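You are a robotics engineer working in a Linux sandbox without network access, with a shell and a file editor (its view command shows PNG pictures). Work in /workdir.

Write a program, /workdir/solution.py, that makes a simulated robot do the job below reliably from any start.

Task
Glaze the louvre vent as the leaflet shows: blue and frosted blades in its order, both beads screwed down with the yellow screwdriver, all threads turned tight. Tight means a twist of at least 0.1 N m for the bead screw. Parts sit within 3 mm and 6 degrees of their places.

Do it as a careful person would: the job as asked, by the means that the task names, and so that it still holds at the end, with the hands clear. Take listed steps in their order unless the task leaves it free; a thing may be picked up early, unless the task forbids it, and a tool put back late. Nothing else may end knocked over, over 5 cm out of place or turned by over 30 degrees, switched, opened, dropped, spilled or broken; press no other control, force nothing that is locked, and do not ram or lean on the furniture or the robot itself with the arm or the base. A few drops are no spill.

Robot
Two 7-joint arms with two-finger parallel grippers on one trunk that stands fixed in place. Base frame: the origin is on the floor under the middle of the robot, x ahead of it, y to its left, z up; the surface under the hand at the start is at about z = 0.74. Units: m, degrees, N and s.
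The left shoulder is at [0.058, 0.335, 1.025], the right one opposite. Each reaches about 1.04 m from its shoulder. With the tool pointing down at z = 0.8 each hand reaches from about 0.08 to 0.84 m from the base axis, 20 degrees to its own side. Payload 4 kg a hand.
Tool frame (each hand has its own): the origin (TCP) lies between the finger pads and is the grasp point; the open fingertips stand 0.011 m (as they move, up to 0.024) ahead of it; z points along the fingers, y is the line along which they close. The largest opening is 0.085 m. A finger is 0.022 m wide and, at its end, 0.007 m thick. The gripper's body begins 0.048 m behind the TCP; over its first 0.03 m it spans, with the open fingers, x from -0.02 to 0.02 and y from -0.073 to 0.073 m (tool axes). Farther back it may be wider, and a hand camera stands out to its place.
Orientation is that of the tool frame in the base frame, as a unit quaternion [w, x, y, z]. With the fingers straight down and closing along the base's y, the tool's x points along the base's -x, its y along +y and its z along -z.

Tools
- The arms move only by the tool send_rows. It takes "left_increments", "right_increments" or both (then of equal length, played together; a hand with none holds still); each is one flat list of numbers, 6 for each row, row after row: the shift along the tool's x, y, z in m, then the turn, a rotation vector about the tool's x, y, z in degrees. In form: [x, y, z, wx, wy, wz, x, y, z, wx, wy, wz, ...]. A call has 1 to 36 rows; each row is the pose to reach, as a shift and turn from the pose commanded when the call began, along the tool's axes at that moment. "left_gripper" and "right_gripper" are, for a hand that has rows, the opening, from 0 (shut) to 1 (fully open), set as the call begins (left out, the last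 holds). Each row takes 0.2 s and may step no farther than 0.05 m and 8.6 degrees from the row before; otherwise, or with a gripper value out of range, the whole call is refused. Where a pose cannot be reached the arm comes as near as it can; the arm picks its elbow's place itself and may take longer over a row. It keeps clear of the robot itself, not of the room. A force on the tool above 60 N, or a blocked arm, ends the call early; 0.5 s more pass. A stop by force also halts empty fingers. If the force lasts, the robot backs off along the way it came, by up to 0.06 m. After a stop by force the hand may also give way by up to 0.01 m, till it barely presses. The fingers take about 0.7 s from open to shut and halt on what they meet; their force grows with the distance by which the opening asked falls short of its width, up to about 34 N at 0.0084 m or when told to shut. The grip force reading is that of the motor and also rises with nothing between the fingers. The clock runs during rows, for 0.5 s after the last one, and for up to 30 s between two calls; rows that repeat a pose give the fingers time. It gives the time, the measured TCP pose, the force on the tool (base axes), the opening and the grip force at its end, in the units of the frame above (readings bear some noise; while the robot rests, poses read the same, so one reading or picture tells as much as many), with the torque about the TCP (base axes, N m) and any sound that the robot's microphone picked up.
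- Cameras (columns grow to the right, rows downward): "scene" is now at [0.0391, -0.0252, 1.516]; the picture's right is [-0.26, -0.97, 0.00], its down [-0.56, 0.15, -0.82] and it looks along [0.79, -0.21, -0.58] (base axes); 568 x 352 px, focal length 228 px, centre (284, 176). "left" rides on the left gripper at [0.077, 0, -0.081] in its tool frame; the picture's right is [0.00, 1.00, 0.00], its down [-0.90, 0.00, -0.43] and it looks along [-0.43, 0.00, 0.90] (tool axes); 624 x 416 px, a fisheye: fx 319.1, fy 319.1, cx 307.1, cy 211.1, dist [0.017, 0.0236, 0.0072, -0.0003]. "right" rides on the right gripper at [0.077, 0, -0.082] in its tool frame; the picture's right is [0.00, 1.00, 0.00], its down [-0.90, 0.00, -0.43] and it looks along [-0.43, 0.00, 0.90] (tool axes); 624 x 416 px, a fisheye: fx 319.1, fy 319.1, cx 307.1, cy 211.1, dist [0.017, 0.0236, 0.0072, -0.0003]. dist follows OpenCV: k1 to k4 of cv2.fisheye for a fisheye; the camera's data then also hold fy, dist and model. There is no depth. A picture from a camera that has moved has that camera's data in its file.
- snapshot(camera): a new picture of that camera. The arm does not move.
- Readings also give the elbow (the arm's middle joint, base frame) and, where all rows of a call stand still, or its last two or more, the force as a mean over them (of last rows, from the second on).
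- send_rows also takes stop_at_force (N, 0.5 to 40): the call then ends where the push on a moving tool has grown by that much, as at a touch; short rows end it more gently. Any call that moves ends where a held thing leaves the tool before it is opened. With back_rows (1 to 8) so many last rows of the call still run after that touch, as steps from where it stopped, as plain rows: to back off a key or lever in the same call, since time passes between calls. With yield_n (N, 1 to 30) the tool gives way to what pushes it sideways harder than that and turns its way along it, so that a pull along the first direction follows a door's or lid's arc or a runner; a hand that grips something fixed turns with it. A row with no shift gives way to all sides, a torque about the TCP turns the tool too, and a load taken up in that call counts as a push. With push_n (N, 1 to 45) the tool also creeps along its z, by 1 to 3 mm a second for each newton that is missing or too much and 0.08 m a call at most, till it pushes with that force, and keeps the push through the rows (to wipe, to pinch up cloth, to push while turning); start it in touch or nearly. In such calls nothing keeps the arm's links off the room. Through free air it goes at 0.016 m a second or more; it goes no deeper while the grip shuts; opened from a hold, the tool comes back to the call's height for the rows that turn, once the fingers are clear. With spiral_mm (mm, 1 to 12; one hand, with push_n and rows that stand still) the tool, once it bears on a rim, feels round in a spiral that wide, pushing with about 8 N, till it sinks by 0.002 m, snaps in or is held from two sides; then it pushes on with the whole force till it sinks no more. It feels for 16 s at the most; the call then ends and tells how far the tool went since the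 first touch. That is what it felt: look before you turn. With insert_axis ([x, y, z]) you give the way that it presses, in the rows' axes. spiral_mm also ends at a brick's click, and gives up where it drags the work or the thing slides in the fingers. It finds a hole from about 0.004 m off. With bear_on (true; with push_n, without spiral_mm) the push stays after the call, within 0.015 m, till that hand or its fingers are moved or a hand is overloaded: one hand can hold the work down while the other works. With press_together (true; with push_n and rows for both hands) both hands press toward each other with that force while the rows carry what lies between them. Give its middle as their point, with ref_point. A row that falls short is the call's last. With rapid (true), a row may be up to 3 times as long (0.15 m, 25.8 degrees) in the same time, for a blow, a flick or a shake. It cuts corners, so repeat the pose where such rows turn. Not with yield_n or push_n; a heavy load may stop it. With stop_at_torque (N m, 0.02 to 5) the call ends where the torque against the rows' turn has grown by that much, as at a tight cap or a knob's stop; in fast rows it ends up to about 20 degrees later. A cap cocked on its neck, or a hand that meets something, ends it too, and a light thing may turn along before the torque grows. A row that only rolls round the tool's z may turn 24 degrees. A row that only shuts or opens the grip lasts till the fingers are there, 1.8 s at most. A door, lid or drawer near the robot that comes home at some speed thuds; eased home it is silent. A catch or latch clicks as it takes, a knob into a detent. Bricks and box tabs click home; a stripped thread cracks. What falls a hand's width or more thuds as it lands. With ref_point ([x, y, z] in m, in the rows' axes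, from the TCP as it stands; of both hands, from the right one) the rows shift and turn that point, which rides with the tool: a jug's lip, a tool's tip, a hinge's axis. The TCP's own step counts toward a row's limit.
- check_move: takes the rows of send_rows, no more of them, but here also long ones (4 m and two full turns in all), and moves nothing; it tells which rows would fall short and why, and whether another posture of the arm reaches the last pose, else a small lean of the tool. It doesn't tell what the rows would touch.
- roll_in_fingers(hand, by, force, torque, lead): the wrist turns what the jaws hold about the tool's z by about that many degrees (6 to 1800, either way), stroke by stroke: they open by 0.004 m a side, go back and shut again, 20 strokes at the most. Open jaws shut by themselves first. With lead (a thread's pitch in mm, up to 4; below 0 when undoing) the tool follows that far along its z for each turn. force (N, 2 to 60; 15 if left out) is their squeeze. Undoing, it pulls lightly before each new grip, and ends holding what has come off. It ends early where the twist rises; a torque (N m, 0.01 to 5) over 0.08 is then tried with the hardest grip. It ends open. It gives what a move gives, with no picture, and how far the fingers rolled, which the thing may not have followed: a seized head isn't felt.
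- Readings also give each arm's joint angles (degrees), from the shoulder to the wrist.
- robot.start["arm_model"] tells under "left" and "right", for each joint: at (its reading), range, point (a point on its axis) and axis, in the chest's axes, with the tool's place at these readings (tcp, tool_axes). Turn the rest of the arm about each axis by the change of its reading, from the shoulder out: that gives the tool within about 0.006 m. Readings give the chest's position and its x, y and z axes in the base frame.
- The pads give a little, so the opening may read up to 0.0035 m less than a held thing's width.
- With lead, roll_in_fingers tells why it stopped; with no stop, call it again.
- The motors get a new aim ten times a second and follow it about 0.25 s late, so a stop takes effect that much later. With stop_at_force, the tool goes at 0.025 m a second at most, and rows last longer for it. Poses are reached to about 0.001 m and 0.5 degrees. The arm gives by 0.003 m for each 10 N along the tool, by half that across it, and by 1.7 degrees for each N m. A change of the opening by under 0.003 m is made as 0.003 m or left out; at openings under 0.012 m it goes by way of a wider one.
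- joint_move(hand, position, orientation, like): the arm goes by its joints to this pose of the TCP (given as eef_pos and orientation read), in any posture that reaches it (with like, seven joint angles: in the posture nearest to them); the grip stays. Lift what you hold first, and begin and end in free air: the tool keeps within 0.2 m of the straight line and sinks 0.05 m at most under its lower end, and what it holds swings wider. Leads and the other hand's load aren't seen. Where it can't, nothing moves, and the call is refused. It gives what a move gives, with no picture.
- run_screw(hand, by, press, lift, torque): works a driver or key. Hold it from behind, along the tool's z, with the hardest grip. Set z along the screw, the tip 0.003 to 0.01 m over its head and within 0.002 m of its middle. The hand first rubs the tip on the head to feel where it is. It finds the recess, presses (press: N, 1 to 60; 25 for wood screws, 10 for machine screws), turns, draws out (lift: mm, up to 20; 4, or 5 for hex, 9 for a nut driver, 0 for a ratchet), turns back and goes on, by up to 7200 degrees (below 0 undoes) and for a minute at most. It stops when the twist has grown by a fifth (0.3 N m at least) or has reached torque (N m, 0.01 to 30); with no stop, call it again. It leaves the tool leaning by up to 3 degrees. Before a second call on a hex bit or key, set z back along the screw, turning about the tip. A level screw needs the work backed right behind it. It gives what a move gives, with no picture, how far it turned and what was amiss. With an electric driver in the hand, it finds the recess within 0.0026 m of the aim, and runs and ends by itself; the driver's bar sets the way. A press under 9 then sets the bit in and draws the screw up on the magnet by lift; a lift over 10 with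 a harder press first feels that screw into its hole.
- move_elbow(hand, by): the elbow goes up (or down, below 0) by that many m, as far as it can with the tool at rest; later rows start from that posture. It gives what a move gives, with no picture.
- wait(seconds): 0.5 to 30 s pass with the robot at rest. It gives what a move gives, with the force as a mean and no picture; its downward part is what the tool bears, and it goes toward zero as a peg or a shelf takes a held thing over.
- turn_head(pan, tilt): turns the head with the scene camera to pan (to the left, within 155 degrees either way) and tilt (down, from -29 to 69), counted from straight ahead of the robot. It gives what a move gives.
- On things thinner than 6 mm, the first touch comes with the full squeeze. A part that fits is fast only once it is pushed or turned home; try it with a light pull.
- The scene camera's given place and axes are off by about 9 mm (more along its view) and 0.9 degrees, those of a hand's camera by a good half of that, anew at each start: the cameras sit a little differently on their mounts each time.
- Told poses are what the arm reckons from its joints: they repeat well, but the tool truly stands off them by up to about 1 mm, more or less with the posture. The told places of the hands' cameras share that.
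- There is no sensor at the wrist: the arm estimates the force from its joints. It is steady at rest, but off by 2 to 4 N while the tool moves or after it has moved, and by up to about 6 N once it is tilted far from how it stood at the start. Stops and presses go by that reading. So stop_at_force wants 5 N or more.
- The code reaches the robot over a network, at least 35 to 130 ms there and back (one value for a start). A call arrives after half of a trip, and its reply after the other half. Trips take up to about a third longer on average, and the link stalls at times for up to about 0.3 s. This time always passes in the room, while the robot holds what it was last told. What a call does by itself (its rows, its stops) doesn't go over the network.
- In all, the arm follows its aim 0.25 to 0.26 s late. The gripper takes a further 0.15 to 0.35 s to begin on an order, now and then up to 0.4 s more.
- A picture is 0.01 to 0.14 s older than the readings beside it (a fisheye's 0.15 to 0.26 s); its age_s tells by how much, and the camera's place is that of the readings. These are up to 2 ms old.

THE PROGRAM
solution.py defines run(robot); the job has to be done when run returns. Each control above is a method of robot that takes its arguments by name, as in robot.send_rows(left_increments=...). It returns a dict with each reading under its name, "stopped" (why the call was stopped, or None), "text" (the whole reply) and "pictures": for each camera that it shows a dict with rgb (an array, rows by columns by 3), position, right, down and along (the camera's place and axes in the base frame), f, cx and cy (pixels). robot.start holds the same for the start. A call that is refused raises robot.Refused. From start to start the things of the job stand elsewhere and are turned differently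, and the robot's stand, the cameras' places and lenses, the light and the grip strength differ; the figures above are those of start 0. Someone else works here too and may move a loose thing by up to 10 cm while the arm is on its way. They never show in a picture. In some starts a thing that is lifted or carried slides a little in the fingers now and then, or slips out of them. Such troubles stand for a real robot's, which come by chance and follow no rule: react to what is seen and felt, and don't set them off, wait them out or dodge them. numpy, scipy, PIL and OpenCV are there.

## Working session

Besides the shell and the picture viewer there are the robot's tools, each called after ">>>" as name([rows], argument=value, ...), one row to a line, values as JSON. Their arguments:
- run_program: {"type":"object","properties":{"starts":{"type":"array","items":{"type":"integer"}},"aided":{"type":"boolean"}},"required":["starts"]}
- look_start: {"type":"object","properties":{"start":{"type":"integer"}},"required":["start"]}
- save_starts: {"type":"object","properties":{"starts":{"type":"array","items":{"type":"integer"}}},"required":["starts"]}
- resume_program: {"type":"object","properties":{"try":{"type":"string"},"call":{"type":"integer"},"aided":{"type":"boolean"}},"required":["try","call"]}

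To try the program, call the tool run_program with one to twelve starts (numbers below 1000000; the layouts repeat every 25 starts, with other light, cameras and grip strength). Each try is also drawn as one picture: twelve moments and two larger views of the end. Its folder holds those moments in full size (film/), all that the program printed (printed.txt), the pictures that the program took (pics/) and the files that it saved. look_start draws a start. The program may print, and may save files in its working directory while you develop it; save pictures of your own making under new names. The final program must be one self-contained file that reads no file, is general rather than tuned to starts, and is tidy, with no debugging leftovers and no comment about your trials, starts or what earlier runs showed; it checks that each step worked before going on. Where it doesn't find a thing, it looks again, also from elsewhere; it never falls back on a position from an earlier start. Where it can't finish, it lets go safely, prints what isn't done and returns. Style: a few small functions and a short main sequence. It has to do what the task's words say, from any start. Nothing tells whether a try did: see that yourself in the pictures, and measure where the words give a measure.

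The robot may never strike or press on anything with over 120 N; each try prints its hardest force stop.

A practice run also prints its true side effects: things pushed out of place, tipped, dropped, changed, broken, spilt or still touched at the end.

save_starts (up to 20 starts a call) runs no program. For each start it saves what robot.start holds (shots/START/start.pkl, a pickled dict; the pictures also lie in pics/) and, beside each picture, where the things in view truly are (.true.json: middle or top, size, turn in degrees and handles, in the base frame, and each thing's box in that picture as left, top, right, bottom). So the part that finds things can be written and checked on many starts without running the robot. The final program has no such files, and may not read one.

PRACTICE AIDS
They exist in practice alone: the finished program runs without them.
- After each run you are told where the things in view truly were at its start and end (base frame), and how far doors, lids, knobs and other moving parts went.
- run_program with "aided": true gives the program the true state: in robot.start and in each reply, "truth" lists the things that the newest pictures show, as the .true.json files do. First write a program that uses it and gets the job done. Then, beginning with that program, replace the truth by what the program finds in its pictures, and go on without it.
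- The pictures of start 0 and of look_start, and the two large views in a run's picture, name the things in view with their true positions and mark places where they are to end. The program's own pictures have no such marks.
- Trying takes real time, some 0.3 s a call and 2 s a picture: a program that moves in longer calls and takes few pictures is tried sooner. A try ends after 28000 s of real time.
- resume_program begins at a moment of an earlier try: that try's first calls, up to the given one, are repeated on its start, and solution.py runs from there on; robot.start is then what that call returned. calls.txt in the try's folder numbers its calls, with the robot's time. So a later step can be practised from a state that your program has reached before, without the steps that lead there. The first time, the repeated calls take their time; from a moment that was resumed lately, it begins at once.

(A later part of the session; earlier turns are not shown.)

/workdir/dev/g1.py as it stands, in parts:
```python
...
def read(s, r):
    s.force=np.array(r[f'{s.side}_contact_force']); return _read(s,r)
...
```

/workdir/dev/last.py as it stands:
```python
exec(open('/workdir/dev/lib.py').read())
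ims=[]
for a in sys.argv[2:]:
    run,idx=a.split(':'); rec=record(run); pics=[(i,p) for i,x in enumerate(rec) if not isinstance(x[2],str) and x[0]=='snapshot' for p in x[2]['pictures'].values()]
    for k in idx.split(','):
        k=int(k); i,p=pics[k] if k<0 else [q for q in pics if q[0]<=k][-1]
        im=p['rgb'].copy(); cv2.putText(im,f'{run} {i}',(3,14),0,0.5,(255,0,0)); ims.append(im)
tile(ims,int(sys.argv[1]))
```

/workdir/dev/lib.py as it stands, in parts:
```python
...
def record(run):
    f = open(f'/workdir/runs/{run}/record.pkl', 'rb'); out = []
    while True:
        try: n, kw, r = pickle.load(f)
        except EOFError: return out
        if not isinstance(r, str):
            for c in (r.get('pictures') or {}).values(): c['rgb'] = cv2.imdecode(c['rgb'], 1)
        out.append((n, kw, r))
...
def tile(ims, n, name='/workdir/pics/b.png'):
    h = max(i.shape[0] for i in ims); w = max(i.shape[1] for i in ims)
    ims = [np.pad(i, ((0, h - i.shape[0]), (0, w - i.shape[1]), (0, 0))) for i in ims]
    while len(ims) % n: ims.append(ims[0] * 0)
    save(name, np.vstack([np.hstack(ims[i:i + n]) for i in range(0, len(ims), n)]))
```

```bash
cd /workdir; cut -c1-200 runs/021_start4/notes.txt | sed -n 20,100p; echo; cut -c1-200 runs/021_start11/notes.txt | sed -n 20,70p
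```

```text
[126|66] STOP stopped in row 6 (right hand): the force on the tool changed by as much as was asked; the commanded pose now l
[126|66] bead down 0 [ 0.0003 -0.0001  0.0011] [-0.36 -0.05 -0.05] [-29.7  68.3 -70.1  73.4  41.3  64.5  59.7]
[130|70] bead seat -1 0.9707 [ 0.0001 -0.0003  0.0014] -0.3585
[135|74] driver 0.626 [-0.048 -0.36  -0.049] 0.0
[141|80] screw [-0.049  -0.1014 -0.056 ] [0.0, 0.0] [-0.0284 -0.115  -0.073 ] [0.9633 0.1699 0.2079]
[148|86] screw [-0.0579 -0.3993 -0.056 ] [0.47, 0.35] [-0.0614 -0.4003 -0.046 ] [0. 0. 1.]
[152|88] screw near 0.7548 [-0.0608 -0.3992 -0.046 ] 75.0 0.0025 [-52.6  82.7 -75.   39.7  35.5  86.6  91.8]
[162|95] aim right 0.9988 [0.0819 0.0006 0.01  ] 0.607 [ 0.0003 -0.0002 -0.    ] [ 16.9  44.6   1.8  86.3  12.8  11.6 -17.9]
[166|98] aim left 0.972 [0.0818 0.     0.0092] 0.7197 [0.0826 0.     0.0148] [  10.7   62.4   -3.8   74.7 -104.8   48.2   56.2]
[168|100] screw down [ 0.0001 -0.0002 -0.0079] 0.0108
[172|104] screw in [-0.0004  0.0066  0.    ]
[178|108] driver 0.6294 [-0.048 -0.359 -0.049] 0.0
[184|114] screw [-0.0486 -0.101  -0.056 ] [0.0, 0.0] [-0.0318 -0.1253 -0.058 ] [ 0.3345 -0.9192  0.2079]
[190|120] screw [-0.1088 -0.3583 -0.056 ] [0.44, 0.39] [-0.111  -0.3585 -0.046 ] [0. 0. 1.]
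[193|122] screw near 0.7853 [-0.1113 -0.3583 -0.046 ] 0.0 0.0084 [-46.9  42.7 -28.7 115.7  -4.1  -8.7  35.4]
[200|127] EXTRA [('heard', 'thud')]
[200|127] STOP stopped in row 5 (right hand): the held thing left the tool; the commanded pose is now the measured one
[200|127] TROUBLE near screw stopped in row 5 (right hand): the held thing left the tool; the commanded pose is now the measured one
[209|133] driver 0.624 [-0.049 -0.361 -0.049] 0.0
[216|139] screw [-0.1596 -0.257  -0.056 ] [0.61, 0.38] [-0.1537 -0.2582 -0.058 ] [0.9192 0.3345 0.2079]
[224|142] screw near 0.7086 [-0.1553 -0.2596 -0.058 ] 20.0 0.0016 [-30.2  49.3 -38.1  87.9  34.7  55.4   1.7]
[243|151] aim right 0.8494 [-0.0819 -0.0003  0.01  ] 0.734 [ 0.002  -0.0005 -0.    ] [   1.8   70.5  -33.7  138.1  -10.2 -106.6   27.7]
[247|154] aim left 0.9738 [-0.083   0.      0.0092] 0.5822 [-0.0808  0.      0.017 ] [  15.8   51.2   -2.2  110.2 -126.9   58.5   84.2]
[250|156] screw down [-0.0003 -0.0001 -0.0084] 0.0108
[253|160] screw in [0.0004 0.0068 0.    ]
[269|166] driver 0.6262 [-0.048 -0.36  -0.049] 0.0
[280|169] driver near 0.4901 [-0.048  -0.3585 -0.049 ] 0.5 [  -7.4   54.7   23.6   54.1  -20.1   74.6 -153.2]
[285|173] STOP stopped in row 4 (right hand): the held thing left the tool; the commanded pose is now the measured one
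[285|173] TROUBLE tightening stopped in row 4 (right hand): the held thing left the tool; the commanded pose is now the measured one
[300|179] driver 0.6032 [-0.058 -0.36  -0.049] 4.0
[311|182] driver near 0.4676 [-0.0561 -0.3584 -0.049 ] 3.0 [ -16.2   52.5    1.6   56.3   -1.7   71.5 -158.2]
[319|187] REFUSED joint_move it found no way there; nothing moved
[321|189] EXTRA [('right hand out of reach, approached as far as the arm can', 'row 9 (row 9: joint 6, 7 at its end (1 is at the shoulder); short by 0.008 m and 7.0 degrees)')]
[321|189] MISS right [-0.043   0.0921  0.0454] [-75.1329   4.5425  75.889 ] [  -7.9   47.7   62.    65.6  -78.4  117.5 -175.3]
[322|190] EXTRA [('right hand out of reach, approached as far as the arm can', 'row 1 (row 1: joint 6, 7 at its end (1 is at the shoulder); short by 0.008 m and 7.0 degrees)')]
[322|190] MISS right [-0.0418  0.0917  0.0455] [-74.2453   4.4791  75.0982] [  -8.    47.6   61.7   66.5  -78.8  117.2 -175.5]
[323|191] EXTRA [('right hand out of reach, approached as far as the arm can', 'row 1 (row 1: joint 6, 7 at its end (1 is at the shoulder); short by 0.008 m and 7.0 degrees)')]
[323|191] MISS right [-0.0402  0.0926  0.0465] [-73.2081   4.219   74.1897] [  -8.1   47.5   61.4   67.7  -79.3  117.  -175.6]
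[323|191] TROUBLE tightening the right hand cannot reach its place
[327|194] EXTRA [('right hand out of reach, approached as far as the arm can', 'row 1 (row 1: joint 6, 7 at its end (1 is at the shoulder); short by 0.009 m and 0.0 degrees)')]
[335|197] STOP stopped in row 7 (right hand): the force on the tool changed by as much as was asked; the commanded pose now l
[348|202] driver 0.6234 [-0.059 -0.359 -0.049] 4.0
[359|205] driver near 0.4609 [-0.0566 -0.3573 -0.049 ] 3.0 [ -15.6   52.2    2.2   56.9   -1.7   71.1 -158.3]
[367|210] REFUSED joint_move it found no way there; nothing moved
[370|212] EXTRA [('right hand out of reach, approached as far as the arm can', 'row 9 (row 9: joint 6, 7 at its end (1 is at the shoulder); short by 0.009 m and 7.0 degrees)')]
[370|212] MISS right [-0.0435  0.091   0.0449] [-75.4734   4.3621  76.0265] [  -8.    47.7   61.8   65.2  -78.3  117.5 -175.3]
[370|213] EXTRA [('right hand out of reach, approached as far as the arm can', 'row 1 (row 1: joint 6, 7 at its end (1 is at the shoulder); short by 0.008 m and 7.0 degrees)')]
[370|213] MISS right [-0.0412  0.0913  0.0456] [-74.3396   4.2068  75.209 ] [  -8.2   47.7   61.4   66.2  -78.9  117.2 -175.5]
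[371|214] EXTRA [('right hand out of reach, approached as far as the arm can', 'row 1 (row 1: joint 6, 7 at its end (1 is at the shoulder); short by 0.008 m and 7.0 degrees)')]
[371|214] MISS right [-0.0406  0.0905  0.0469] [-73.1237   3.9646  74.494 ] [  -8.2   47.5   61.2   67.4  -79.3  116.9 -175.7]
[371|214] TROUBLE tightening the right hand cannot reach its place
[375|217] EXTRA [('right hand out of reach, approached as far as the arm can', 'row 1 (row 1: joint 6, 7 at its end (1 is at the shoulder); short by 0.009 m and 0.0 degrees)')]
[383|220] STOP stopped in row 7 (right hand): the force on the tool changed by as much as was asked; the commanded pose now l
[396|225] driver 0.6187 [-0.058 -0.359 -0.049] 4.0
[407|228] driver near 0.4714 [-0.0561 -0.3569 -0.049 ] 2.5 [ -15.9   52.3    1.8   56.6   -1.6   71.3 -158.7]
[414|233] EXTRA [('heard', 'thud')]
[414|233] STOP stopped in row 6 (right hand): the held thing left the tool; the commanded pose is now the measured one
[414|233] TROUBLE tightening stopped in row 6 (right hand): the held thing left the tool; the commanded pose is now the measured one
[427|237] Traceback (most recent call last):
  File "solution.py", line 1094, in run
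    try: _run(Recorder(robot))
         ~~~~^^^^^^^^^^^^^^^^^
  File "solution.py", line 1046, in run
    persist(left, right, "tightening", drive_screws, [FAR, NEAR])
    ~~~~~~~^^^^^^^^^^^^^^^^^^^^^^^^^^^^^^^^^^^^^^^^^^^^^^^^^^^^^^
  File "solution.py", line 1034, in persist
    raise Trouble(name)
<run_path>.Trouble: tightening

[427|237] end wall 02:11:36 cpu 31.021

[133|66] STOP stopped in row 6 (right hand): the force on the tool changed by as much as was asked; the commanded pose now l
[133|66] bead down 0 [ 0.0004 -0.0002  0.0007] [ 0.05 -0.21 -0.21] [ -3.2  73.6 -68.8  50.7  44.6  68.1  51.2]
[137|70] bead seat -1 0.9879 [ 0.     -0.0004  0.0006] 0.028
[142|74] driver 0.6275 [-0.046 -0.36  -0.049] 0.0
[147|80] screw [-0.1801 -0.3134 -0.056 ] [0.47, 0.38] [-0.1796 -0.3096 -0.046 ] [0. 0. 1.]
[151|82] screw near 0.7311 [-0.1796 -0.3096 -0.046 ] 0.0 0.0109 [ 34.9  37.8  31.5 128.   25.3 -21.5 -42.7]
[160|89] aim right 0.993 [ 0.0818 -0.0011  0.01  ] 0.7043 [ 0.0008 -0.0005  0.    ] [ 31.5  60.6   0.2  50.6  23.2  35.1 -36.8]
[164|92] aim left 0.9755 [0.0825 0.     0.0102] 0.6471 [0.0824 0.     0.0194] [ -6.1  66.4   1.3  63.9 -88.8  64.6  45.4]
[167|94] screw down [-0.0002  0.0004 -0.008 ] 0.0103
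[170|98] screw in [-0.0006  0.0068 -0.    ]
[176|102] driver 0.6355 [-0.046 -0.36  -0.049] 0.0
[182|108] screw [-0.0497 -0.1008 -0.056 ] [0.0, 0.0] [-0.0324 -0.0836 -0.046 ] [0. 0. 1.]
[187|112] screw [-0.1357 -0.0639 -0.056 ] [0.56, 0.31] [-0.1355 -0.0667 -0.046 ] [0. 0. 1.]
[189|114] screw near 0.0487 [-0.1362 -0.0669 -0.046 ] 0.0 0.0107 [ 56.9  47.6  27.6  98.   28.6   9.8 -69.8]
[189|114] TROUBLE near screw the screw is no longer where it was
[200|120] driver 0.6193 [-0.046 -0.36  -0.049] 0.0
[205|126] screw [-0.1343 -0.0647 -0.056 ] [0.61, 0.37] [-0.1353 -0.0665 -0.046 ] [0. 0. 1.]
[208|128] screw near 0.0792 [-0.135  -0.0692 -0.046 ] 0.0 0.0095 [  32.7   46.3  -11.2   96.9   82.7   30.9 -110.8]
[208|128] TROUBLE near screw the screw is no longer where it was
[218|134] driver 0.6043 [-0.046 -0.36  -0.049] 0.0
[223|140] screw [-0.05   -0.1015 -0.056 ] [0.0, 0.0] [-0.0283 -0.0764 -0.058 ] [0.4891 0.8471 0.2079]
[228|144] screw [-0.1344 -0.0647 -0.056 ] [0.67, 0.34] [-0.1354 -0.0662 -0.046 ] [0. 0. 1.]
[231|146] screw near 0.139 [-0.1359 -0.0672 -0.046 ] 0.0 0.0104 [  33.7   46.    -9.7   96.8   81.1   29.9 -109.6]
[231|146] TROUBLE near screw the screw is no longer where it was
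[241|152] driver 0.6221 [-0.046 -0.359 -0.049] 0.0
[246|158] screw [-0.1344 -0.0644 -0.056 ] [0.65, 0.35] [-0.1357 -0.0664 -0.046 ] [0. 0. 1.]
[249|160] screw near 0.1171 [-0.1364 -0.0694 -0.046 ] 0.0 0.0109 [  32.7   46.3  -11.5   96.8   82.2   31.4 -110.3]
[249|160] TROUBLE near screw the screw is no longer where it was
[257|164] Traceback (most recent call last):
  File "solution.py", line 1094, in run
    try: _run(Recorder(robot))
         ~~~~^^^^^^^^^^^^^^^^^
  File "solution.py", line 1045, in run
    persist(left, right, f"{name} screw", fit_screw, side)
    ~~~~~~~^^^^^^^^^^^^^^^^^^^^^^^^^^^^^^^^^^^^^^^^^^^^^^^
  File "solution.py", line 1034, in persist
    raise Trouble(name)
<run_path>.Trouble: near screw

[257|164] end wall 02:08:37 cpu 32.1032
```

```bash
cd /workdir; python3 dev/last.py 3 021_start11:110,112,114 021_start4:169,179,228
```

```text
(no output)
```

View /workdir/pics/b.png

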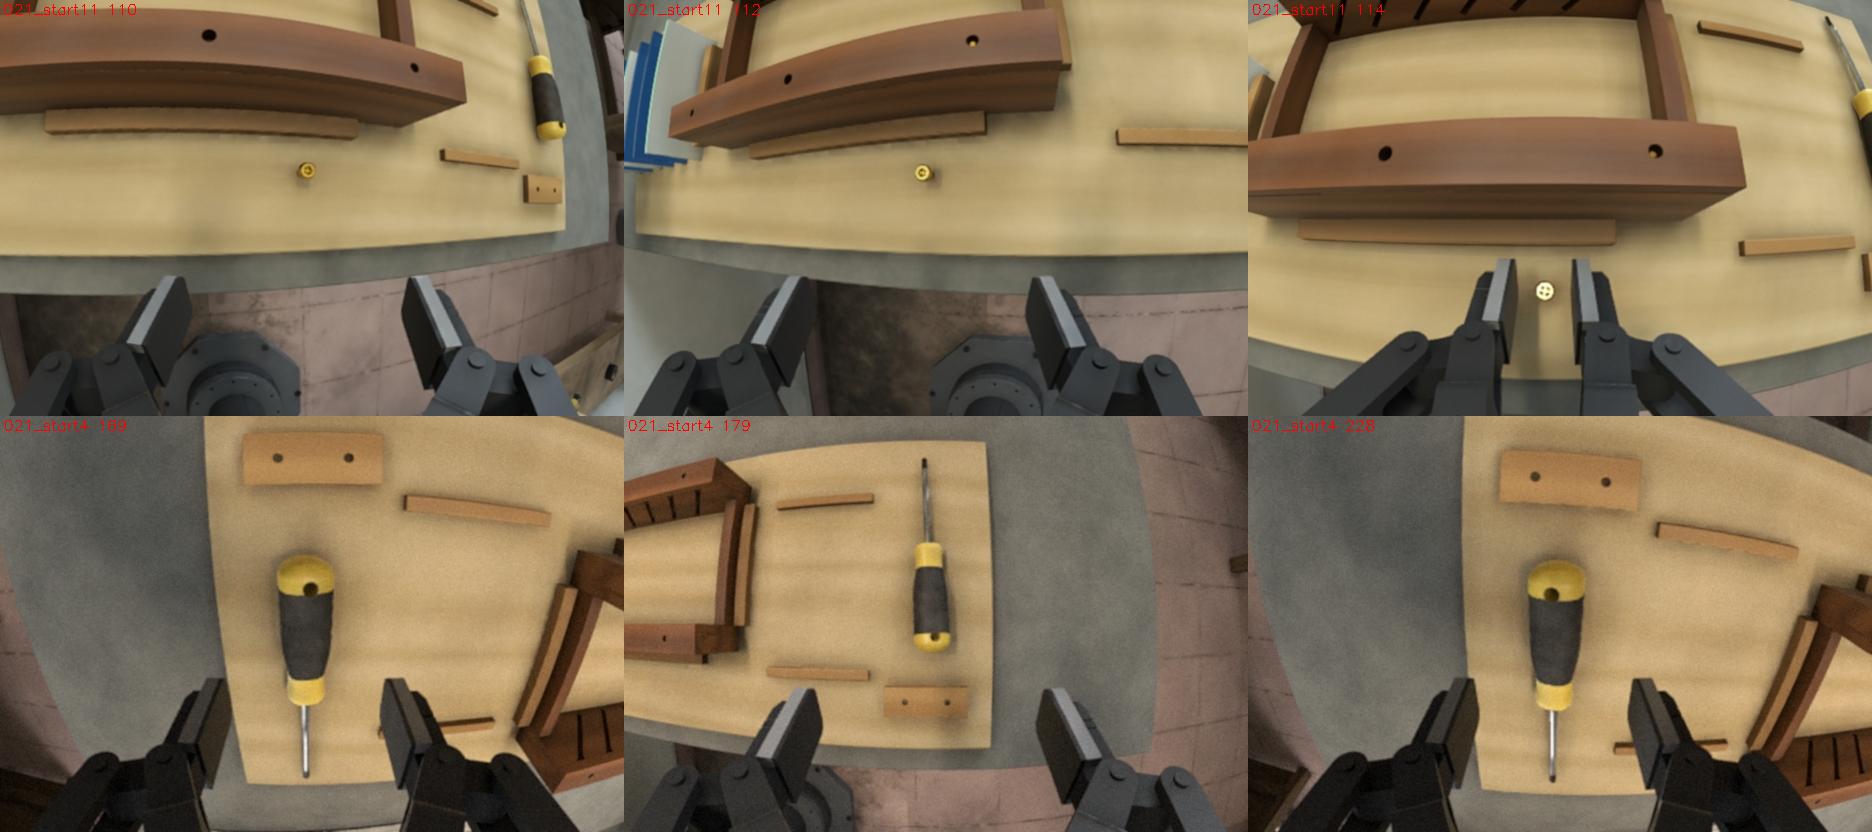

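```bash
cd /workdir; nproc; free -g | head -2; for r in 019_start1 019_start11 019_start16 019_start4 021_start1 021_start11 021_start16 021_start4; do echo $r $(head -1 runs/$r/notes.txt) $(tail -1 runs/$r/notes.txt) $(grep -c snapshot runs/$r/calls.txt); done; ls runs/021_start16 runs/021_start16/film | head -40; head -20 runs/021_start16/calls.txt | cut -c1-200
```

```text
2
               total        used        free      shared  buff/cache   available
Mem:               3           0           3           0           0           3
019_start1 [0|0] wall 00:59:35 [367|229] end wall 01:08:04 cpu 32.1569 51
019_start11 [0|0] wall 00:59:34 [369|222] end wall 01:08:05 cpu 38.1671 52
019_start16 [0|0] wall 00:59:35 [337|210] end wall 01:07:29 cpu 28.4234 46
019_start4 [0|0] wall 00:59:34 [383|233] end wall 01:08:26 cpu 31.2888 48
021_start1 [0|0] wall 02:02:09 [1080|833] end wall 02:46:46 cpu 40.6071 240
021_start11 [0|0] wall 02:02:10 [257|164] end wall 02:08:37 cpu 32.1032 54
021_start16 [0|0] wall 02:02:09 [1205|856] end wall 02:55:45 cpu 38.2479 194
021_start4 [0|0] wall 02:02:05 [427|237] end wall 02:11:36 cpu 31.021 57
runs/021_start16:
calls.txt
film
film.png
notes.txt
pics
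printed.txt
record.pkl
solution.py

runs/021_start16/film:
00_0s.png
01_48s.png
02_94s.png
03_139s.png
04_196s.png
05_286s.png
06_396s.png
07_543s.png
08_757s.png
09_885s.png
10_1040s.png
11_1205s.png
1 7.8 s joint_move
2 18.9 s joint_move
3 20.0 s send_rows
4 20.1 s snapshot
5 22.4 s send_rows
6 23.4 s joint_move
7 24.9 s send_rows
8 25.0 s snapshot
9 27.4 s send_rows
10 27.4 s snapshot
11 30.2 s send_rows
12 30.2 s snapshot
13 32.1 s send_rows
14 32.1 s snapshot
15 34.1 s send_rows
16 34.2 s snapshot
17 42.2 s send_rows
18 42.2 s snapshot
19 45.3 s send_rows
20 46.4 s joint_move
```

```bash
cd /workdir; grep -h "left the tool\|thud" runs/0*/notes.txt | cut -c1-120 | head -20; grep -l "left the tool" runs/0*/notes.txt; sed -n 283,284p runs/021_start16/notes.txt | cut -c1-150; grep -n "twist" runs/021_start16/notes.txt | sed -n '145,150p' | cut -c1-120;  awk '/see/{s=$0} /twist/{t2=t1;t1=t0;t0=$0} /\] tight/{print t2; print t1; print t0; print}' runs/021_start16/notes.txt | cut -c1-120
```

```text
[115|64] STOP stopped in row 5 (left hand): the held thing left the tool; the commanded pose is now the measured one
[255|156] STOP stopped in row 5 (left hand): the held thing left the tool; the commanded pose is now the measured one
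[255|156] TROUBLE blade 6 stopped in row 5 (left hand): the held thing left the tool; the commanded pose is now the meas
[999|811] STOP stopped in row 6 (right hand): the held thing left the tool; the commanded pose is now the measured one
[200|127] EXTRA [('heard', 'thud')]
[200|127] STOP stopped in row 5 (right hand): the held thing left the tool; the commanded pose is now the measured one
[200|127] TROUBLE near screw stopped in row 5 (right hand): the held thing left the tool; the commanded pose is now the 
[285|173] STOP stopped in row 4 (right hand): the held thing left the tool; the commanded pose is now the measured one
[285|173] TROUBLE tightening stopped in row 4 (right hand): the held thing left the tool; the commanded pose is now the 
[414|233] EXTRA [('heard', 'thud')]
[414|233] STOP stopped in row 6 (right hand): the held thing left the tool; the commanded pose is now the measured one
[414|233] TROUBLE tightening stopped in row 6 (right hand): the held thing left the tool; the commanded pose is now the 
runs/018_start4/notes.txt
runs/019_start1/notes.txt
runs/021_start1/notes.txt
runs/021_start4/notes.txt
[767|533]   twist 0.4198 0.33 0.5262 [-0.2  0.8 -2.5] 0.0336
[768|535] see -3 0.6712 [-1.2  3.4] [-0.2  0.2] [-163.1   -1.7   18.9   82.7    0.2   16.8   -0.    -0.1    0.2]
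281:[764|531]   twist 0.2834 0.06 0.5215 [ 0.7  1.7 -2.5] 0.0336
282:[766|532]   twist 0.341 0.22 0.4456 [ 0.4  1.2 -2.5] 0.0336
283:[767|533]   twist 0.4198 0.33 0.5262 [-0.2  0.8 -2.5] 0.0336
292:[793|554]   twist 0.2564 0.16 0.2596 [ 1.4  1.6 -0.4] 0.0336
293:[795|555]   twist 0.1186 -0.14 0.3013 [ 1.4  1.1 -1.2] 0.0336
294:[796|556]   twist -0.0109 -0.14 -0.1392 [ 1.3  0.5 -1.3] 0.0336
[764|531]   twist 0.2834 0.06 0.5215 [ 0.7  1.7 -2.5] 0.0336
[766|532]   twist 0.341 0.22 0.4456 [ 0.4  1.2 -2.5] 0.0336
[767|533]   twist 0.4198 0.33 0.5262 [-0.2  0.8 -2.5] 0.0336
[768|535] tight 0.0034 [ 18.9  52.3 -10.8  96.7  -6.2 -56.5  12.2] [   4.    61.1   11.6   79.2 -102.7   68.    55.1]
[1168|836]   twist 0.1823 0.0 0.2797 [ 1.3 -0.1 -3.3] 0.0321
[1169|837]   twist 0.4048 0.1 0.8663 [ 0.4 -0.4 -3. ] 0.0321
[1170|838]   twist 0.518 0.17 1.1322 [ 0.1 -0.2 -3. ] 0.0321
[1171|840] tight 0.0038 [  40.8   58.7  -28.5   90.6  -65.7 -100.5   40.1] [   6.    50.8   13.3  114.4 -109.9   75.6   
```

```bash
cd /workdir; grep -v "twist\|\] see" runs/021_start1/notes.txt | sed -n '44,70p' | cut -c1-200; cat > dev/calls.py <<'EOF'
exec(open('/workdir/dev/lib.py').read())
rec=record(sys.argv[1]); side=sys.argv[4] if len(sys.argv)>4 else 'right'
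for i in range(int(sys.argv[2]),min(len(rec),int(sys.argv[3]))):
    n,kw,r=rec[i]
    if isinstance(r,str): print(i,n,'REFUSED'); continue
    if n=='snapshot': print(i,n,kw); continue
    print(i,n,round(r['time'],1),[k[:7]+':'+str(len(v)//6 if 'incre' in k else v) for k,v in kw.items() if k not in('position','orientation','like')],r[side+'_eef_pos'],r[side+'_finger_gap'],np.round(r[side+'_joint angles']).astype(int),r[side+'_contact_force'],(r['stopped'] or '')[:60], r.get('heard',''))
EOF
python3 dev/calls.py 021_start1 803 814; python3 dev/calls.py 021_start4 169 175;  python3 dev/calls.py 021_start4 228 235; python3 dev/calls.py 021_start4 122 129; python3 dev/calls.py 019_start1 152 158 left;  python3 dev/calls.py 018_start4 60 66 left
```

```text
[278|164] REFUSED joint_move it found no way there; nothing moved
[289|168] EXTRA [('right hand out of reach, approached as far as the arm can', 'row 1')]
[530|399] TROUBLE tightening a screw does not come tight
[538|402] REFUSED joint_move it found no way there; nothing moved
[546|406] STOP stopped in row 7 (right hand): the force on the tool changed by as much as was asked; the commanded pose now l
[561|411] driver 0.7129 [-0.05  -0.353 -0.049] 0.0
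[574|414] driver near 0.5103 [-0.048 -0.355 -0.049] 0.0 [-15.2  55.5 -41.7  62.8  35.   73.2 156.5]
[581|419] REFUSED joint_move it found no way there; nothing moved
[591|423] EXTRA [('right hand out of reach, approached as far as the arm can', 'row 1')]
[760|582] tight 0.0062 [  7.   62.5 -14.9  84.   38.9 -62.   -9.2] [ -2.1  61.4   9.7  77.7 -97.5  70.   54.1]
[768|587] EXTRA [('right hand out of reach, approached as far as the arm can', 'row 1')]
[986|805] TROUBLE tightening a screw does not come tight
[993|808] REFUSED joint_move it found no way there; nothing moved
[999|811] STOP stopped in row 6 (right hand): the held thing left the tool; the commanded pose is now the measured one
[1005|812] STOP stopped in row 25 (right hand): the force on the tool changed by as much as was asked; the commanded pose now 
[1021|817] driver 0.5838 [-0.125 -0.353 -0.049] 0.0
[1034|820] driver near 0.3915 [-0.118  -0.3555 -0.049 ] 0.5 [-20.5  47.3 -43.4  81.9  34.   64.6 150.9]
[1034|820] TROUBLE tightening the screwdriver is no longer where it was
[1052|826] driver 0.6117 [-0.126 -0.352 -0.049] 0.0
[1065|829] driver near 0.3526 [-0.1185 -0.355  -0.049 ] 0.5 [-20.6  47.4 -43.6  81.9  34.2  64.5 150.7]
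[1065|829] TROUBLE tightening the screwdriver is no longer where it was
[1080|833] Traceback (most recent call last):
  File "solution.py", line 1094, in run
    try: _run(Recorder(robot))
         ~~~~^^^^^^^^^^^^^^^^^
  File "solution.py", line 1046, in run
    persist(left, right, "tightening", drive_screws, [FAR, NEAR])
803 send_rows 983.0 ['right_i:3'] [0.6357, 0.0424, 0.9854] 0.0317 [ -5  80 -36  98  60 -85  16] [4.9, -4.2, 0.2]  
804 send_rows 983.8 ['right_i:1'] [0.6354, 0.0423, 0.9857] 0.0317 [ -4  82 -38 102  52 -89  26] [3.8, -3.2, 1.1]  
805 send_rows 985.5 ['right_i:5'] [0.6366, 0.0432, 0.9982] 0.0317 [ -5  80 -38 101  55 -86  20] [5.9, -2.4, 1.2]  
806 send_rows 987.5 ['left_in:7'] [0.6365, 0.0433, 0.9981] 0.0317 [ -5  80 -38 101  55 -86  20] [4.7, -3.5, 1.2]  
807 joint_move 991.1 ['hand:left'] [0.6365, 0.0433, 0.9981] 0.0317 [ -5  80 -38 101  55 -86  20] [5.5, -3.6, -0.8]  
808 send_rows 993.3 ['right_i:4'] [0.6366, 0.0438, 1.0681] 0.0317 [ -6  71 -41 105  51 -82  19] [3.7, -3.7, -0.8]  
809 joint_move REFUSED
810 send_rows 997.6 ['right_i:18'] [0.5185, -0.3129, 1.0702] 0.0317 [  8  26  11  69 175 -93   1] [1.3, -0.3, -1.0]  
811 send_rows 999.4 ['right_i:9'] [0.667, -0.3067, 0.8965] 0.0 [ 13  56  30  49 156 -88   9] [0.6, 0.1, -1.5] stopped in row 6 (right hand): the held thing left the tool; 
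812 send_rows 1005.0 ['stop_at:6', 'right_i:31'] [0.6708, -0.307, 0.8046] 0.0 [ 14  62  30  55 154 -77  11] [0.3, -0.5, 1.4] stopped in row 25 (right hand): the force on the tool change 
813 send_rows 1006.3 ['right_g:0.18823529411764706', 'right_i:1'] [0.6707, -0.307, 0.8045] 0.0161 [ 14  62  30  55 154 -77  11] [0.0, -0.2, 0.0]  
169 snapshot {'camera': 'right'}
170 send_rows 281.1 ['right_i:2'] [0.674, -0.5091, 0.8164] 0.0604 [  -7   58   23   58  -21   68 -152] [0.2, 1.7, 0.0]  
171 send_rows 282.4 ['right_i:3'] [0.6744, -0.5089, 0.7816] 0.0604 [  -7   60   23   59  -22   64 -151] [-0.5, 1.2, -0.6]  
172 send_rows 283.8 ['right_g:0.0', 'right_i:1'] [0.6743, -0.5091, 0.7816] 0.034 [  -7   60   23   59  -22   64 -151] [-1.3, 1.0, -0.2]  
173 send_rows 285.2 ['right_i:4'] [0.6736, -0.5089, 0.8615] 0.0 [  -7   55   24   55  -20   73 -152] [-0.1, 0.8, -2.3] stopped in row 4 (right hand): the held thing left the tool; 
174 send_rows 286.8 ['left_in:5'] [0.6737, -0.5088, 0.8613] 0.0 [  -7   55   24   55  -20   73 -152] [-0.3, 0.6, -2.3]  
228 snapshot {'camera': 'right'}
229 send_rows 408.5 ['right_i:2'] [0.6666, -0.5076, 0.8159] 0.0604 [ -16   56    1   60   -1   64 -160] [1.1, -0.6, -0.1]  
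230 send_rows 409.7 ['right_i:3'] [0.6662, -0.5075, 0.7814] 0.0604 [ -16   58    2   62   -2   60 -160] [-1.2, 0.9, 0.4]  
231 send_rows 411.1 ['right_g:0.0', 'right_i:1'] [0.666, -0.5075, 0.7814] 0.0336 [ -16   58    2   62   -2   60 -160] [-1.3, 0.9, 0.5]  
232 send_rows 412.4 ['right_i:4'] [0.6661, -0.5075, 0.8607] 0.0336 [ -16   53    1   57   -1   70 -160] [-0.3, 2.2, -1.1]  
233 send_rows 414.2 ['right_i:6'] [0.5384, -0.4695, 1.0675] 0.0 [ -16   26    1   69    0   85 -160] [-1.4, 1.2, -3.3] stopped in row 6 (right hand): the held thing left the tool; thud
234 send_rows 415.8 ['left_in:5'] [0.5385, -0.4697, 1.0677] 0.0 [ -16   26    1   69    0   85 -160] [-0.7, 1.5, -2.4]  
122 snapshot {'camera': 'right'}
123 send_rows 193.7 ['right_i:1'] [0.6031, -0.5083, 0.8118] 0.0216 [-47  45 -28 116  -4 -11  36] [-2.0, 2.3, -1.1]  
124 send_rows 195.3 ['stop_at:5', 'right_i:5'] [0.6029, -0.5085, 0.7918] 0.0216 [-46  48 -28 116  -3 -14  36] [-1.0, 2.4, 0.6]  
125 send_rows 196.4 ['right_g:0.0', 'right_i:1'] [0.6028, -0.5084, 0.7919] 0.0104 [-46  48 -28 116  -3 -14  36] [-1.0, 2.4, 0.7]  
126 send_rows 198.0 ['right_i:5'] [0.6031, -0.5096, 0.8987] 0.0104 [-49  33 -31 113  -5   3  33] [-2.9, 0.2, -0.8]  
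127 send_rows 199.5 ['right_i:8'] [0.6013, -0.3282, 0.902] 0.0 [-14  26 -14 121 -15  -4  23] [-0.2, 2.6, -1.5] stopped in row 5 (right hand): the held thing left the tool; thud
128 send_rows 201.1 ['left_in:5'] [0.6013, -0.3287, 0.9018] 0.0 [-14  26 -14 121 -15  -4  23] [-0.2, 2.3, -1.8]  
152 send_rows 248.9 ['left_in:2'] [0.6957, 0.403, 0.8431] 0.02 [  7  45  26  86 -36  36  36] [2.4, 1.5, 1.4]  
153 send_rows 250.1 ['left_in:3'] [0.6957, 0.4028, 0.8235] 0.02 [  6  46  24  87 -38  34  37] [1.6, -0.2, 2.1]  
154 send_rows 251.5 ['left_gr:0.0', 'left_in:1'] [0.6957, 0.403, 0.8235] 0.0047 [  6  46  24  87 -38  34  37] [1.3, 0.2, 2.1]  
155 send_rows 253.4 ['right_g:0.3529411764705882', 'right_i:6'] [0.6956, 0.4028, 0.8235] 0.0047 [  6  46  24  87 -38  34  37] [1.6, 0.4, 2.0]  
156 send_rows 254.8 ['left_in:5'] [0.6956, 0.4034, 0.9104] 0.0 [  8  40  29  82 -32  45  31] [-0.2, 1.1, 0.0] stopped in row 5 (left hand): the held thing left the tool;  
157 send_rows 256.8 ['left_in:7'] [0.6651, 0.3999, 1.0684] 0.0 [ 11  29  33  71 -23  65  22] [2.8, 1.1, -0.2]  
60 send_rows 109.5 ['left_in:2'] [0.6949, 0.059, 0.843] 0.0204 [ 43  53  33  71 -26  44 -10] [1.0, -1.1, 0.8]  
61 send_rows 110.6 ['left_in:2'] [0.6946, 0.0595, 0.8234] 0.0204 [ 43  54  32  72 -26  42  -9] [0.2, 0.3, 0.9]  
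62 send_rows 112.0 ['left_gr:0.0', 'left_in:1'] [0.6946, 0.0592, 0.8233] 0.0052 [ 43  54  32  72 -26  42  -9] [0.1, 0.1, 0.7]  
63 send_rows 113.8 ['right_g:0.3529411764705882', 'right_i:6'] [0.6946, 0.0591, 0.8233] 0.0048 [ 43  54  32  72 -26  42  -9] [0.6, 0.1, 1.2]  
64 send_rows 115.1 ['left_in:5'] [0.6945, 0.0588, 0.9056] 0.0 [ 43  49  34  67 -23  52 -11] [0.8, -1.2, 0.5] stopped in row 5 (left hand): the held thing left the tool;  
65 send_rows 118.2 ['left_in:11'] [0.6304, -0.1169, 0.9486] 0.0 [  -2   66  -34   96 -116   53   86] [2.0, -1.9, 0.0]  
```

```bash
cd /workdir; sed -n 286,432p runs/021_start16/notes.txt | cut -c1-125 | awk '/twist/{printf "%s %s %s %s %s | ", $3, $6,$7,$8,$9; next} {print ""; print}' | grep -v '^$' | cut -c1-170 | head -64
```

```text
[775|540] EXTRA [('right hand out of reach, approached as far as the arm can', 'row 1')]
[780|543] see 46 0.6184 [-0.4  6.6] [ 0.2 -1.4] [-163.    -1.6   19.   -82.     0.    18.     0.     0.     0. ]
[781|545] see 46 0.8576 [0.4 6.6] [0.4 0.4] [-163.6   -2.    20.2  -82.    -0.    18.1    0.     0.     0. ]
[784|548] see 46 0.699 [-1.6  6.4] [-0.2  0.4] [-163.8   -1.8   19.2  -82.    -0.    18.2    0.     0.     0. ]
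[787|550] see -46 0.7581 [-0.8  6.4] [ 1.  -0.6] [-163.8   -1.7   19.   -82.     0.    18.2    0.     0.     0. ]
[791|552] see 46 0.6757 [-0.6  6.4] [-0.2 -0.6] [-164.    -1.3   18.5  -81.8   -0.4   18.2   -0.1    0.1   -0.1]
0.2564 [ 1.4 1.6 -0.4] | 0.1186 [ 1.4 1.1 -1.2] | -0.0109 [ 1.3 0.5 -1.3] | -0.1847 [ 0.9 -0. -1.3] | 
[798|559] see -46 0.6647 [-0.6  6.4] [ 1.  -0.2] [-164.2   -1.2   18.5  -81.8   -0.3   18.3   -0.1    0.    -0.1]
[802|561] see 46 0.56 [-1.   6.8] [ 1.4 -1.2] [-164.2   -1.    17.6  -81.8   -0.3   18.3   -0.1    0.1   -0.1]
0.1825 [ 0.5 1.5 -1.5] | 0.0366 [ 0.7 1.5 -1.8] | -0.1385 [ 0.5 0.7 -1.8] | -0.1169 [ 0.7 0.3 -1.8] | 
[809|568] see -46 0.7629 [-0.8  6.6] [ 0.8 -0.2] [-164.5   -2.    17.7  -81.4   -0.2   18.3   -0.1   -0.     0. ]
[813|570] see 46 0.7221 [-1.   6.2] [0.  1.4] [-164.5   -1.9   17.   -81.4   -0.2   18.3   -0.1   -0.     0. ]
0.1339 [4.2 1.2 1.3] 0.0336 | -0.0446 [ 4.6 -0.1 1.2] | 0.0055 [ 3.5 -2. 1.2] | -0.054 [ 2.4 -3.2 0.9] | 
[820|577] see -46 0.7686 [-1.2  5.8] [4.6 0.2] [-164.1   -2.    16.7  -81.6   -0.3   18.3   -0.1    0.    -0.1]
[824|579] see 46 0.6684 [-1.   5.8] [-0.2  0.6] [-164.1   -0.7   12.7  -81.5   -0.3   18.3   -0.1    0.    -0. ]
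0.1853 [2.2 1.6 0.6] 0.0333 | 0.1312 [ 1.6 1.4 -0.5] | -0.0613 [ 1.7 0.4 -0.4] | 0.0985 [ 1.3 -0.1 -1.5] | 
[831|586] see -46 0.6535 [-1.  6.] [ 2.  -0.6] [-163.9   -0.5   12.6  -81.6   -0.3   18.3   -0.1    0.    -0.1]
[834|588] see 46 0.7284 [-1.   5.6] [-0.6  0.6] [-164.    -0.3   10.7  -81.6   -0.3   18.4   -0.1    0.    -0.1]
0.1912 [ 1.2 0.6 -1.6] | -0.0165 [ 0.9 -0.2 -1.6] | -0.0362 [ 0.6 -0. -1.6] | -0.0454 [-0.1 -0.5 -1.9] 0.0333 | 
[842|595] see -46 0.7804 [-1.   5.4] [-0.2  0.6] [-163.9    0.2   10.7  -81.7   -0.3   18.4   -0.1    0.1   -0.1]
[845|597] see 46 0.5608 [-1.   5.6] [2.4 0. ] [-163.7    0.4   11.   -81.7   -0.3   18.3   -0.1    0.1   -0.1]
0.1881 [3.8 0.4 1.4] 0.0333 | 0.0129 [ 4.6 -1.3 1.2] | -0.2207 [ 2.7 -5.2 -5.3] | -0.2519 [ 1.7 -5.8 -5.3] | 
[853|604] see -46 0.7317 [-0.6  5.2] [1.4 1. ] [-163.5   -1.6   10.6  -81.5   -0.3   18.3   -0.2    0.    -0.1]
[856|606] see 46 0.6869 [-0.4  5.2] [-1.8  0.2] [-163.2   -0.7    9.5  -81.5   -0.2   18.3   -0.2    0.    -0.1]
0.0832 [3.2 0.4 1.7] 0.0333 | -0.1482 [ 4.1 -0.9 1.3] | -0.1535 [ 4.2 -2.1 1.2] | -0.0832 [ 2.9 -3.2 1.5] | 
[864|613] see -46 0.7153 [-0.4  5.2] [ 2.8 -0.4] [-163.4    0.8    9.8  -81.6   -0.3   18.3   -0.2    0.1   -0.1]
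[867|615] see 46 0.5968 [-0.6  5.4] [1. 0.] [-163.5    1.4    7.3  -81.6   -0.3   18.3   -0.2    0.1   -0.1]
0.0797 [5.1 0.3 0.7] 0.0333 | -0.0782 [ 4.4 -4.8 -5.6] | -0.1854 [ 3. -6. -5.5] | -0.14 [ 2. -6.4 -5.4] | 
[874|622] see -46 0.653 [-0.4  5. ] [1.  0.2] [-163.4    0.6    7.1  -81.5   -0.3   18.3   -0.2    0.    -0.1]
[878|624] see 46 0.685 [-0.2  5.4] [-0.4  0.6] [-163.3    0.9    6.3  -81.5   -0.3   18.3   -0.2    0.    -0.1]
0.1255 [2.9 0.1 0.9] 0.0333 | 0.0853 [ 3.3 -0.1 0.7] | -0.0458 [ 1. 0.2 -0.6] | -0.214 [ 0.3 -0.8 -0.7] | 
[885|631] see -46 0.7275 [-0.4  4.8] [ 0.4 -0.2] [-163.2    1.2    6.2  -81.6   -0.3   18.3   -0.2    0.1   -0.1]
[888|633] see 46 0.6552 [-0.2  5. ] [1.4 0.8] [-163.2    1.3    5.9  -81.6   -0.3   18.3   -0.2    0.1   -0.1]
0.1556 [4.3 0.9 1. ] | 0.047 [ 4.6 -1.4 0.9] | -0.1184 [ 4.1 -2.3 1. | -0.1602 [ 3.2 -3.6 0.8] | 
[896|640] see -46 0.7017 [-0.4  5. ] [ 2.2 -0.4] [-162.8    0.     5.5  -81.6   -0.3   18.2   -0.2    0.1   -0.1]
[899|642] see 46 0.6502 [-0.2  5. ] [0.4 1. ] [-162.9    0.5    3.5  -81.6   -0.3   18.2   -0.2    0.1   -0.1]
0.2 [ 1.5 1. -1.3] | -0.0473 [ 1.4 0.5 -1.2] | -0.0552 [ 0.6 -0.5 -1.9] | -0.0614 [ 0.3 -0.7 -2.2] | 
[906|649] see -46 0.7601 [-0.4  5. ] [-0.4  0.4] [-162.5    0.1    3.3  -81.6   -0.3   18.2   -0.2    0.1   -0.2]
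[910|651] see 46 0.678 [-0.4  5.2] [1.4 1. ] [-162.4    0.2    3.7  -81.6   -0.3   18.2   -0.2    0.1   -0.1]
0.0821 [4.1 0.1 0.7] 0.0321 | -0.0516 [ 3.9 -2.2 -2. | -0.1292 [ 2.4 -3.6 -2.1] | -0.2186 [ 0.4 -4.1 -2.3] | 
[917|658] see -46 0.6628 [-0.4  4.6] [1.2 1. ] [-161.9   -1.1    3.3  -81.6   -0.3   18.1   -0.2    0.1   -0.2]
[920|660] see 46 0.5921 [-0.4  4.8] [-0.4  0.2] [-161.7   -0.2    2.5  -81.5   -0.2   18.1   -0.2    0.1   -0.1]
0.0261 [ 5.3 -1.2 0.8] | -0.1163 [ 4.3 -5.3 -5.6] | -0.2026 [ 2. -6.3 -5.5] | -0.1721 [ 1.1 -7. -5.6] | 
[927|667] see -46 0.7472 [-0.4  4.6] [0.6 1.2] [-161.7    0.1    2.5  -81.6   -0.2   18.1   -0.2    0.1   -0.2]
[931|669] see 46 0.6662 [-0.4  4.8] [0.  0.8] [-161.3    0.9    2.2  -81.5   -0.2   18.    -0.2    0.1   -0.1]
0.1121 [ 4.7 -1.1 0.4] | -0.0696 [ 5.5 -1.9 0.2] | -0.2316 [ 4.3 -4.3 -0. | -0.0898 [ 1.6 -7.8 -5.2] | 
[938|676] see -46 0.592 [-0.6  4.8] [1.8 0. ] [-161.1    0.8    2.1  -81.6   -0.2   18.    -0.2    0.1   -0.2]
[942|678] see 46 0.5877 [-0.4  4.6] [0.6 1.6] [-161.     1.4    0.5  -81.6   -0.2   18.    -0.2    0.1   -0.2]
0.2388 [ 1.5 0.8 -1.4] | -0.1069 [ 1.4 -0.1 -1.3] | -0.138 [ 0.7 -0.8 -2.2] | -0.0803 [ 0.4 -1.4 -2.3] | 
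[949|685] see -46 0.7692 [-0.4  4.8] [-0.2  0.2] [-160.4    0.8    0.2  -81.7   -0.2   18.    -0.2    0.1   -0.2]
[952|687] see 46 0.6446 [-0.4  5. ] [2.  1.4] [-160.4    0.8    0.4  -81.7   -0.2   18.    -0.2    0.1   -0.2]
0.1371 [ 4.2 -0.6 0.9] | -0.0177 [ 3.3 -4.5 -5. | -0.0525 [ 2.4 -6.1 -4.9] | -0.2004 [ 1.4 -6.5 -5. | 
[960|694] see -46 0.6236 [-0.6  4.6] [2. 1.] [-159.7   -1.    -0.1  -81.7   -0.2   17.9   -0.2    0.1   -0.2]
[963|696] see 46 0.6608 [-0.8  4.6] [0.2 1. ] [-159.4    0.1   -1.6  -81.6   -0.2   17.8   -0.2    0.1   -0.2]
-0.0401 [4.2 0.6 1. ] | 0.0141 [ 4.5 -1. 0.7] | -0.0941 [ 3.5 -2.2 0.7] | -0.2474 [ 3. -3.3 0.7] | 
[970|703] see -46 0.746 [-0.6  4.6] [2.8 0.4] [-159.1   -0.1   -1.8  -81.7   -0.2   17.8   -0.2    0.1   -0.2]
[974|705] see 46 0.6518 [-0.2  4.4] [0. 2.] [-158.8    1.    -4.1  -81.6   -0.2   17.8   -0.2    0.1   -0.2]
0.2044 [ 4.6 -0.7 1.1] | -0.0436 [ 4.5 -2.4 1.1] | -0.1419 [ 3.1 -2.1 0.8] | -0.1927 [ 2.7 -2.5 0.6] | 
[981|712] see -46 0.7231 [-0.4  4.2] [1.6 0.4] [-158.2    0.9   -4.4  -81.7   -0.2   17.8   -0.2    0.1   -0.3]
[984|714] see 46 0.6909 [-0.8  4.4] [0.6 0.8] [-158.     1.6   -5.7  -81.7   -0.2   17.8   -0.2    0.1   -0.3]
0.166 [ 2. 1.6 -1.3] | -0.0082 [ 2.1 0.6 -1.4] | -0.1244 [ 1.2 -0.6 -2.3] | -0.094 [ 1. -1.2 -2.4] | 
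[991|721] see -46 0.6199 [-0.8  4.4] [ 1.  -0.2] [-157.7    1.    -5.9  -81.7   -0.2   17.8   -0.2    0.1   -0.3]
[995|723] see 46 0.6418 [-0.8  4.4] [2.2 1.4] [-157.7    1.2   -6.8  -81.7   -0.2   17.8   -0.2    0.1   -0.3]
0.3013 [ 1.4 0.8 -2.2] | 0.1566 [ 1.7 0.3 -2.3] | -0.0166 [ 1.2 -0.8 -2.5] | -0.0343 [ 1. -0.9 -2.3] | -0.146 [ 0.5 -1. -2.5] | 
```

```bash
cd /workdir; cat > dev/g3.py <<'EOF'
exec(open('/workdir/dev/lib.py').read())
rec=record('021_start16'); ims=[]
for i in (548,550,570,577,597,604):
    p=rec[i][2]['pictures']['left']['rgb']; ims.append(cv2.resize(p[150:330,220:400],None,fx=3,fy=3,interpolation=cv2.INTER_CUBIC))
rec=record('021_start11')
for i in (82,89,114):
    p=rec[i][2]['pictures']['right']['rgb']; ims.append(cv2.resize(p[240:360,245:365],None,fx=4.5,fy=4.5,interpolation=cv2.INTER_CUBIC))
tile(ims,3)
EOF
python3 dev/g3.py
```

```text
(no output)
```

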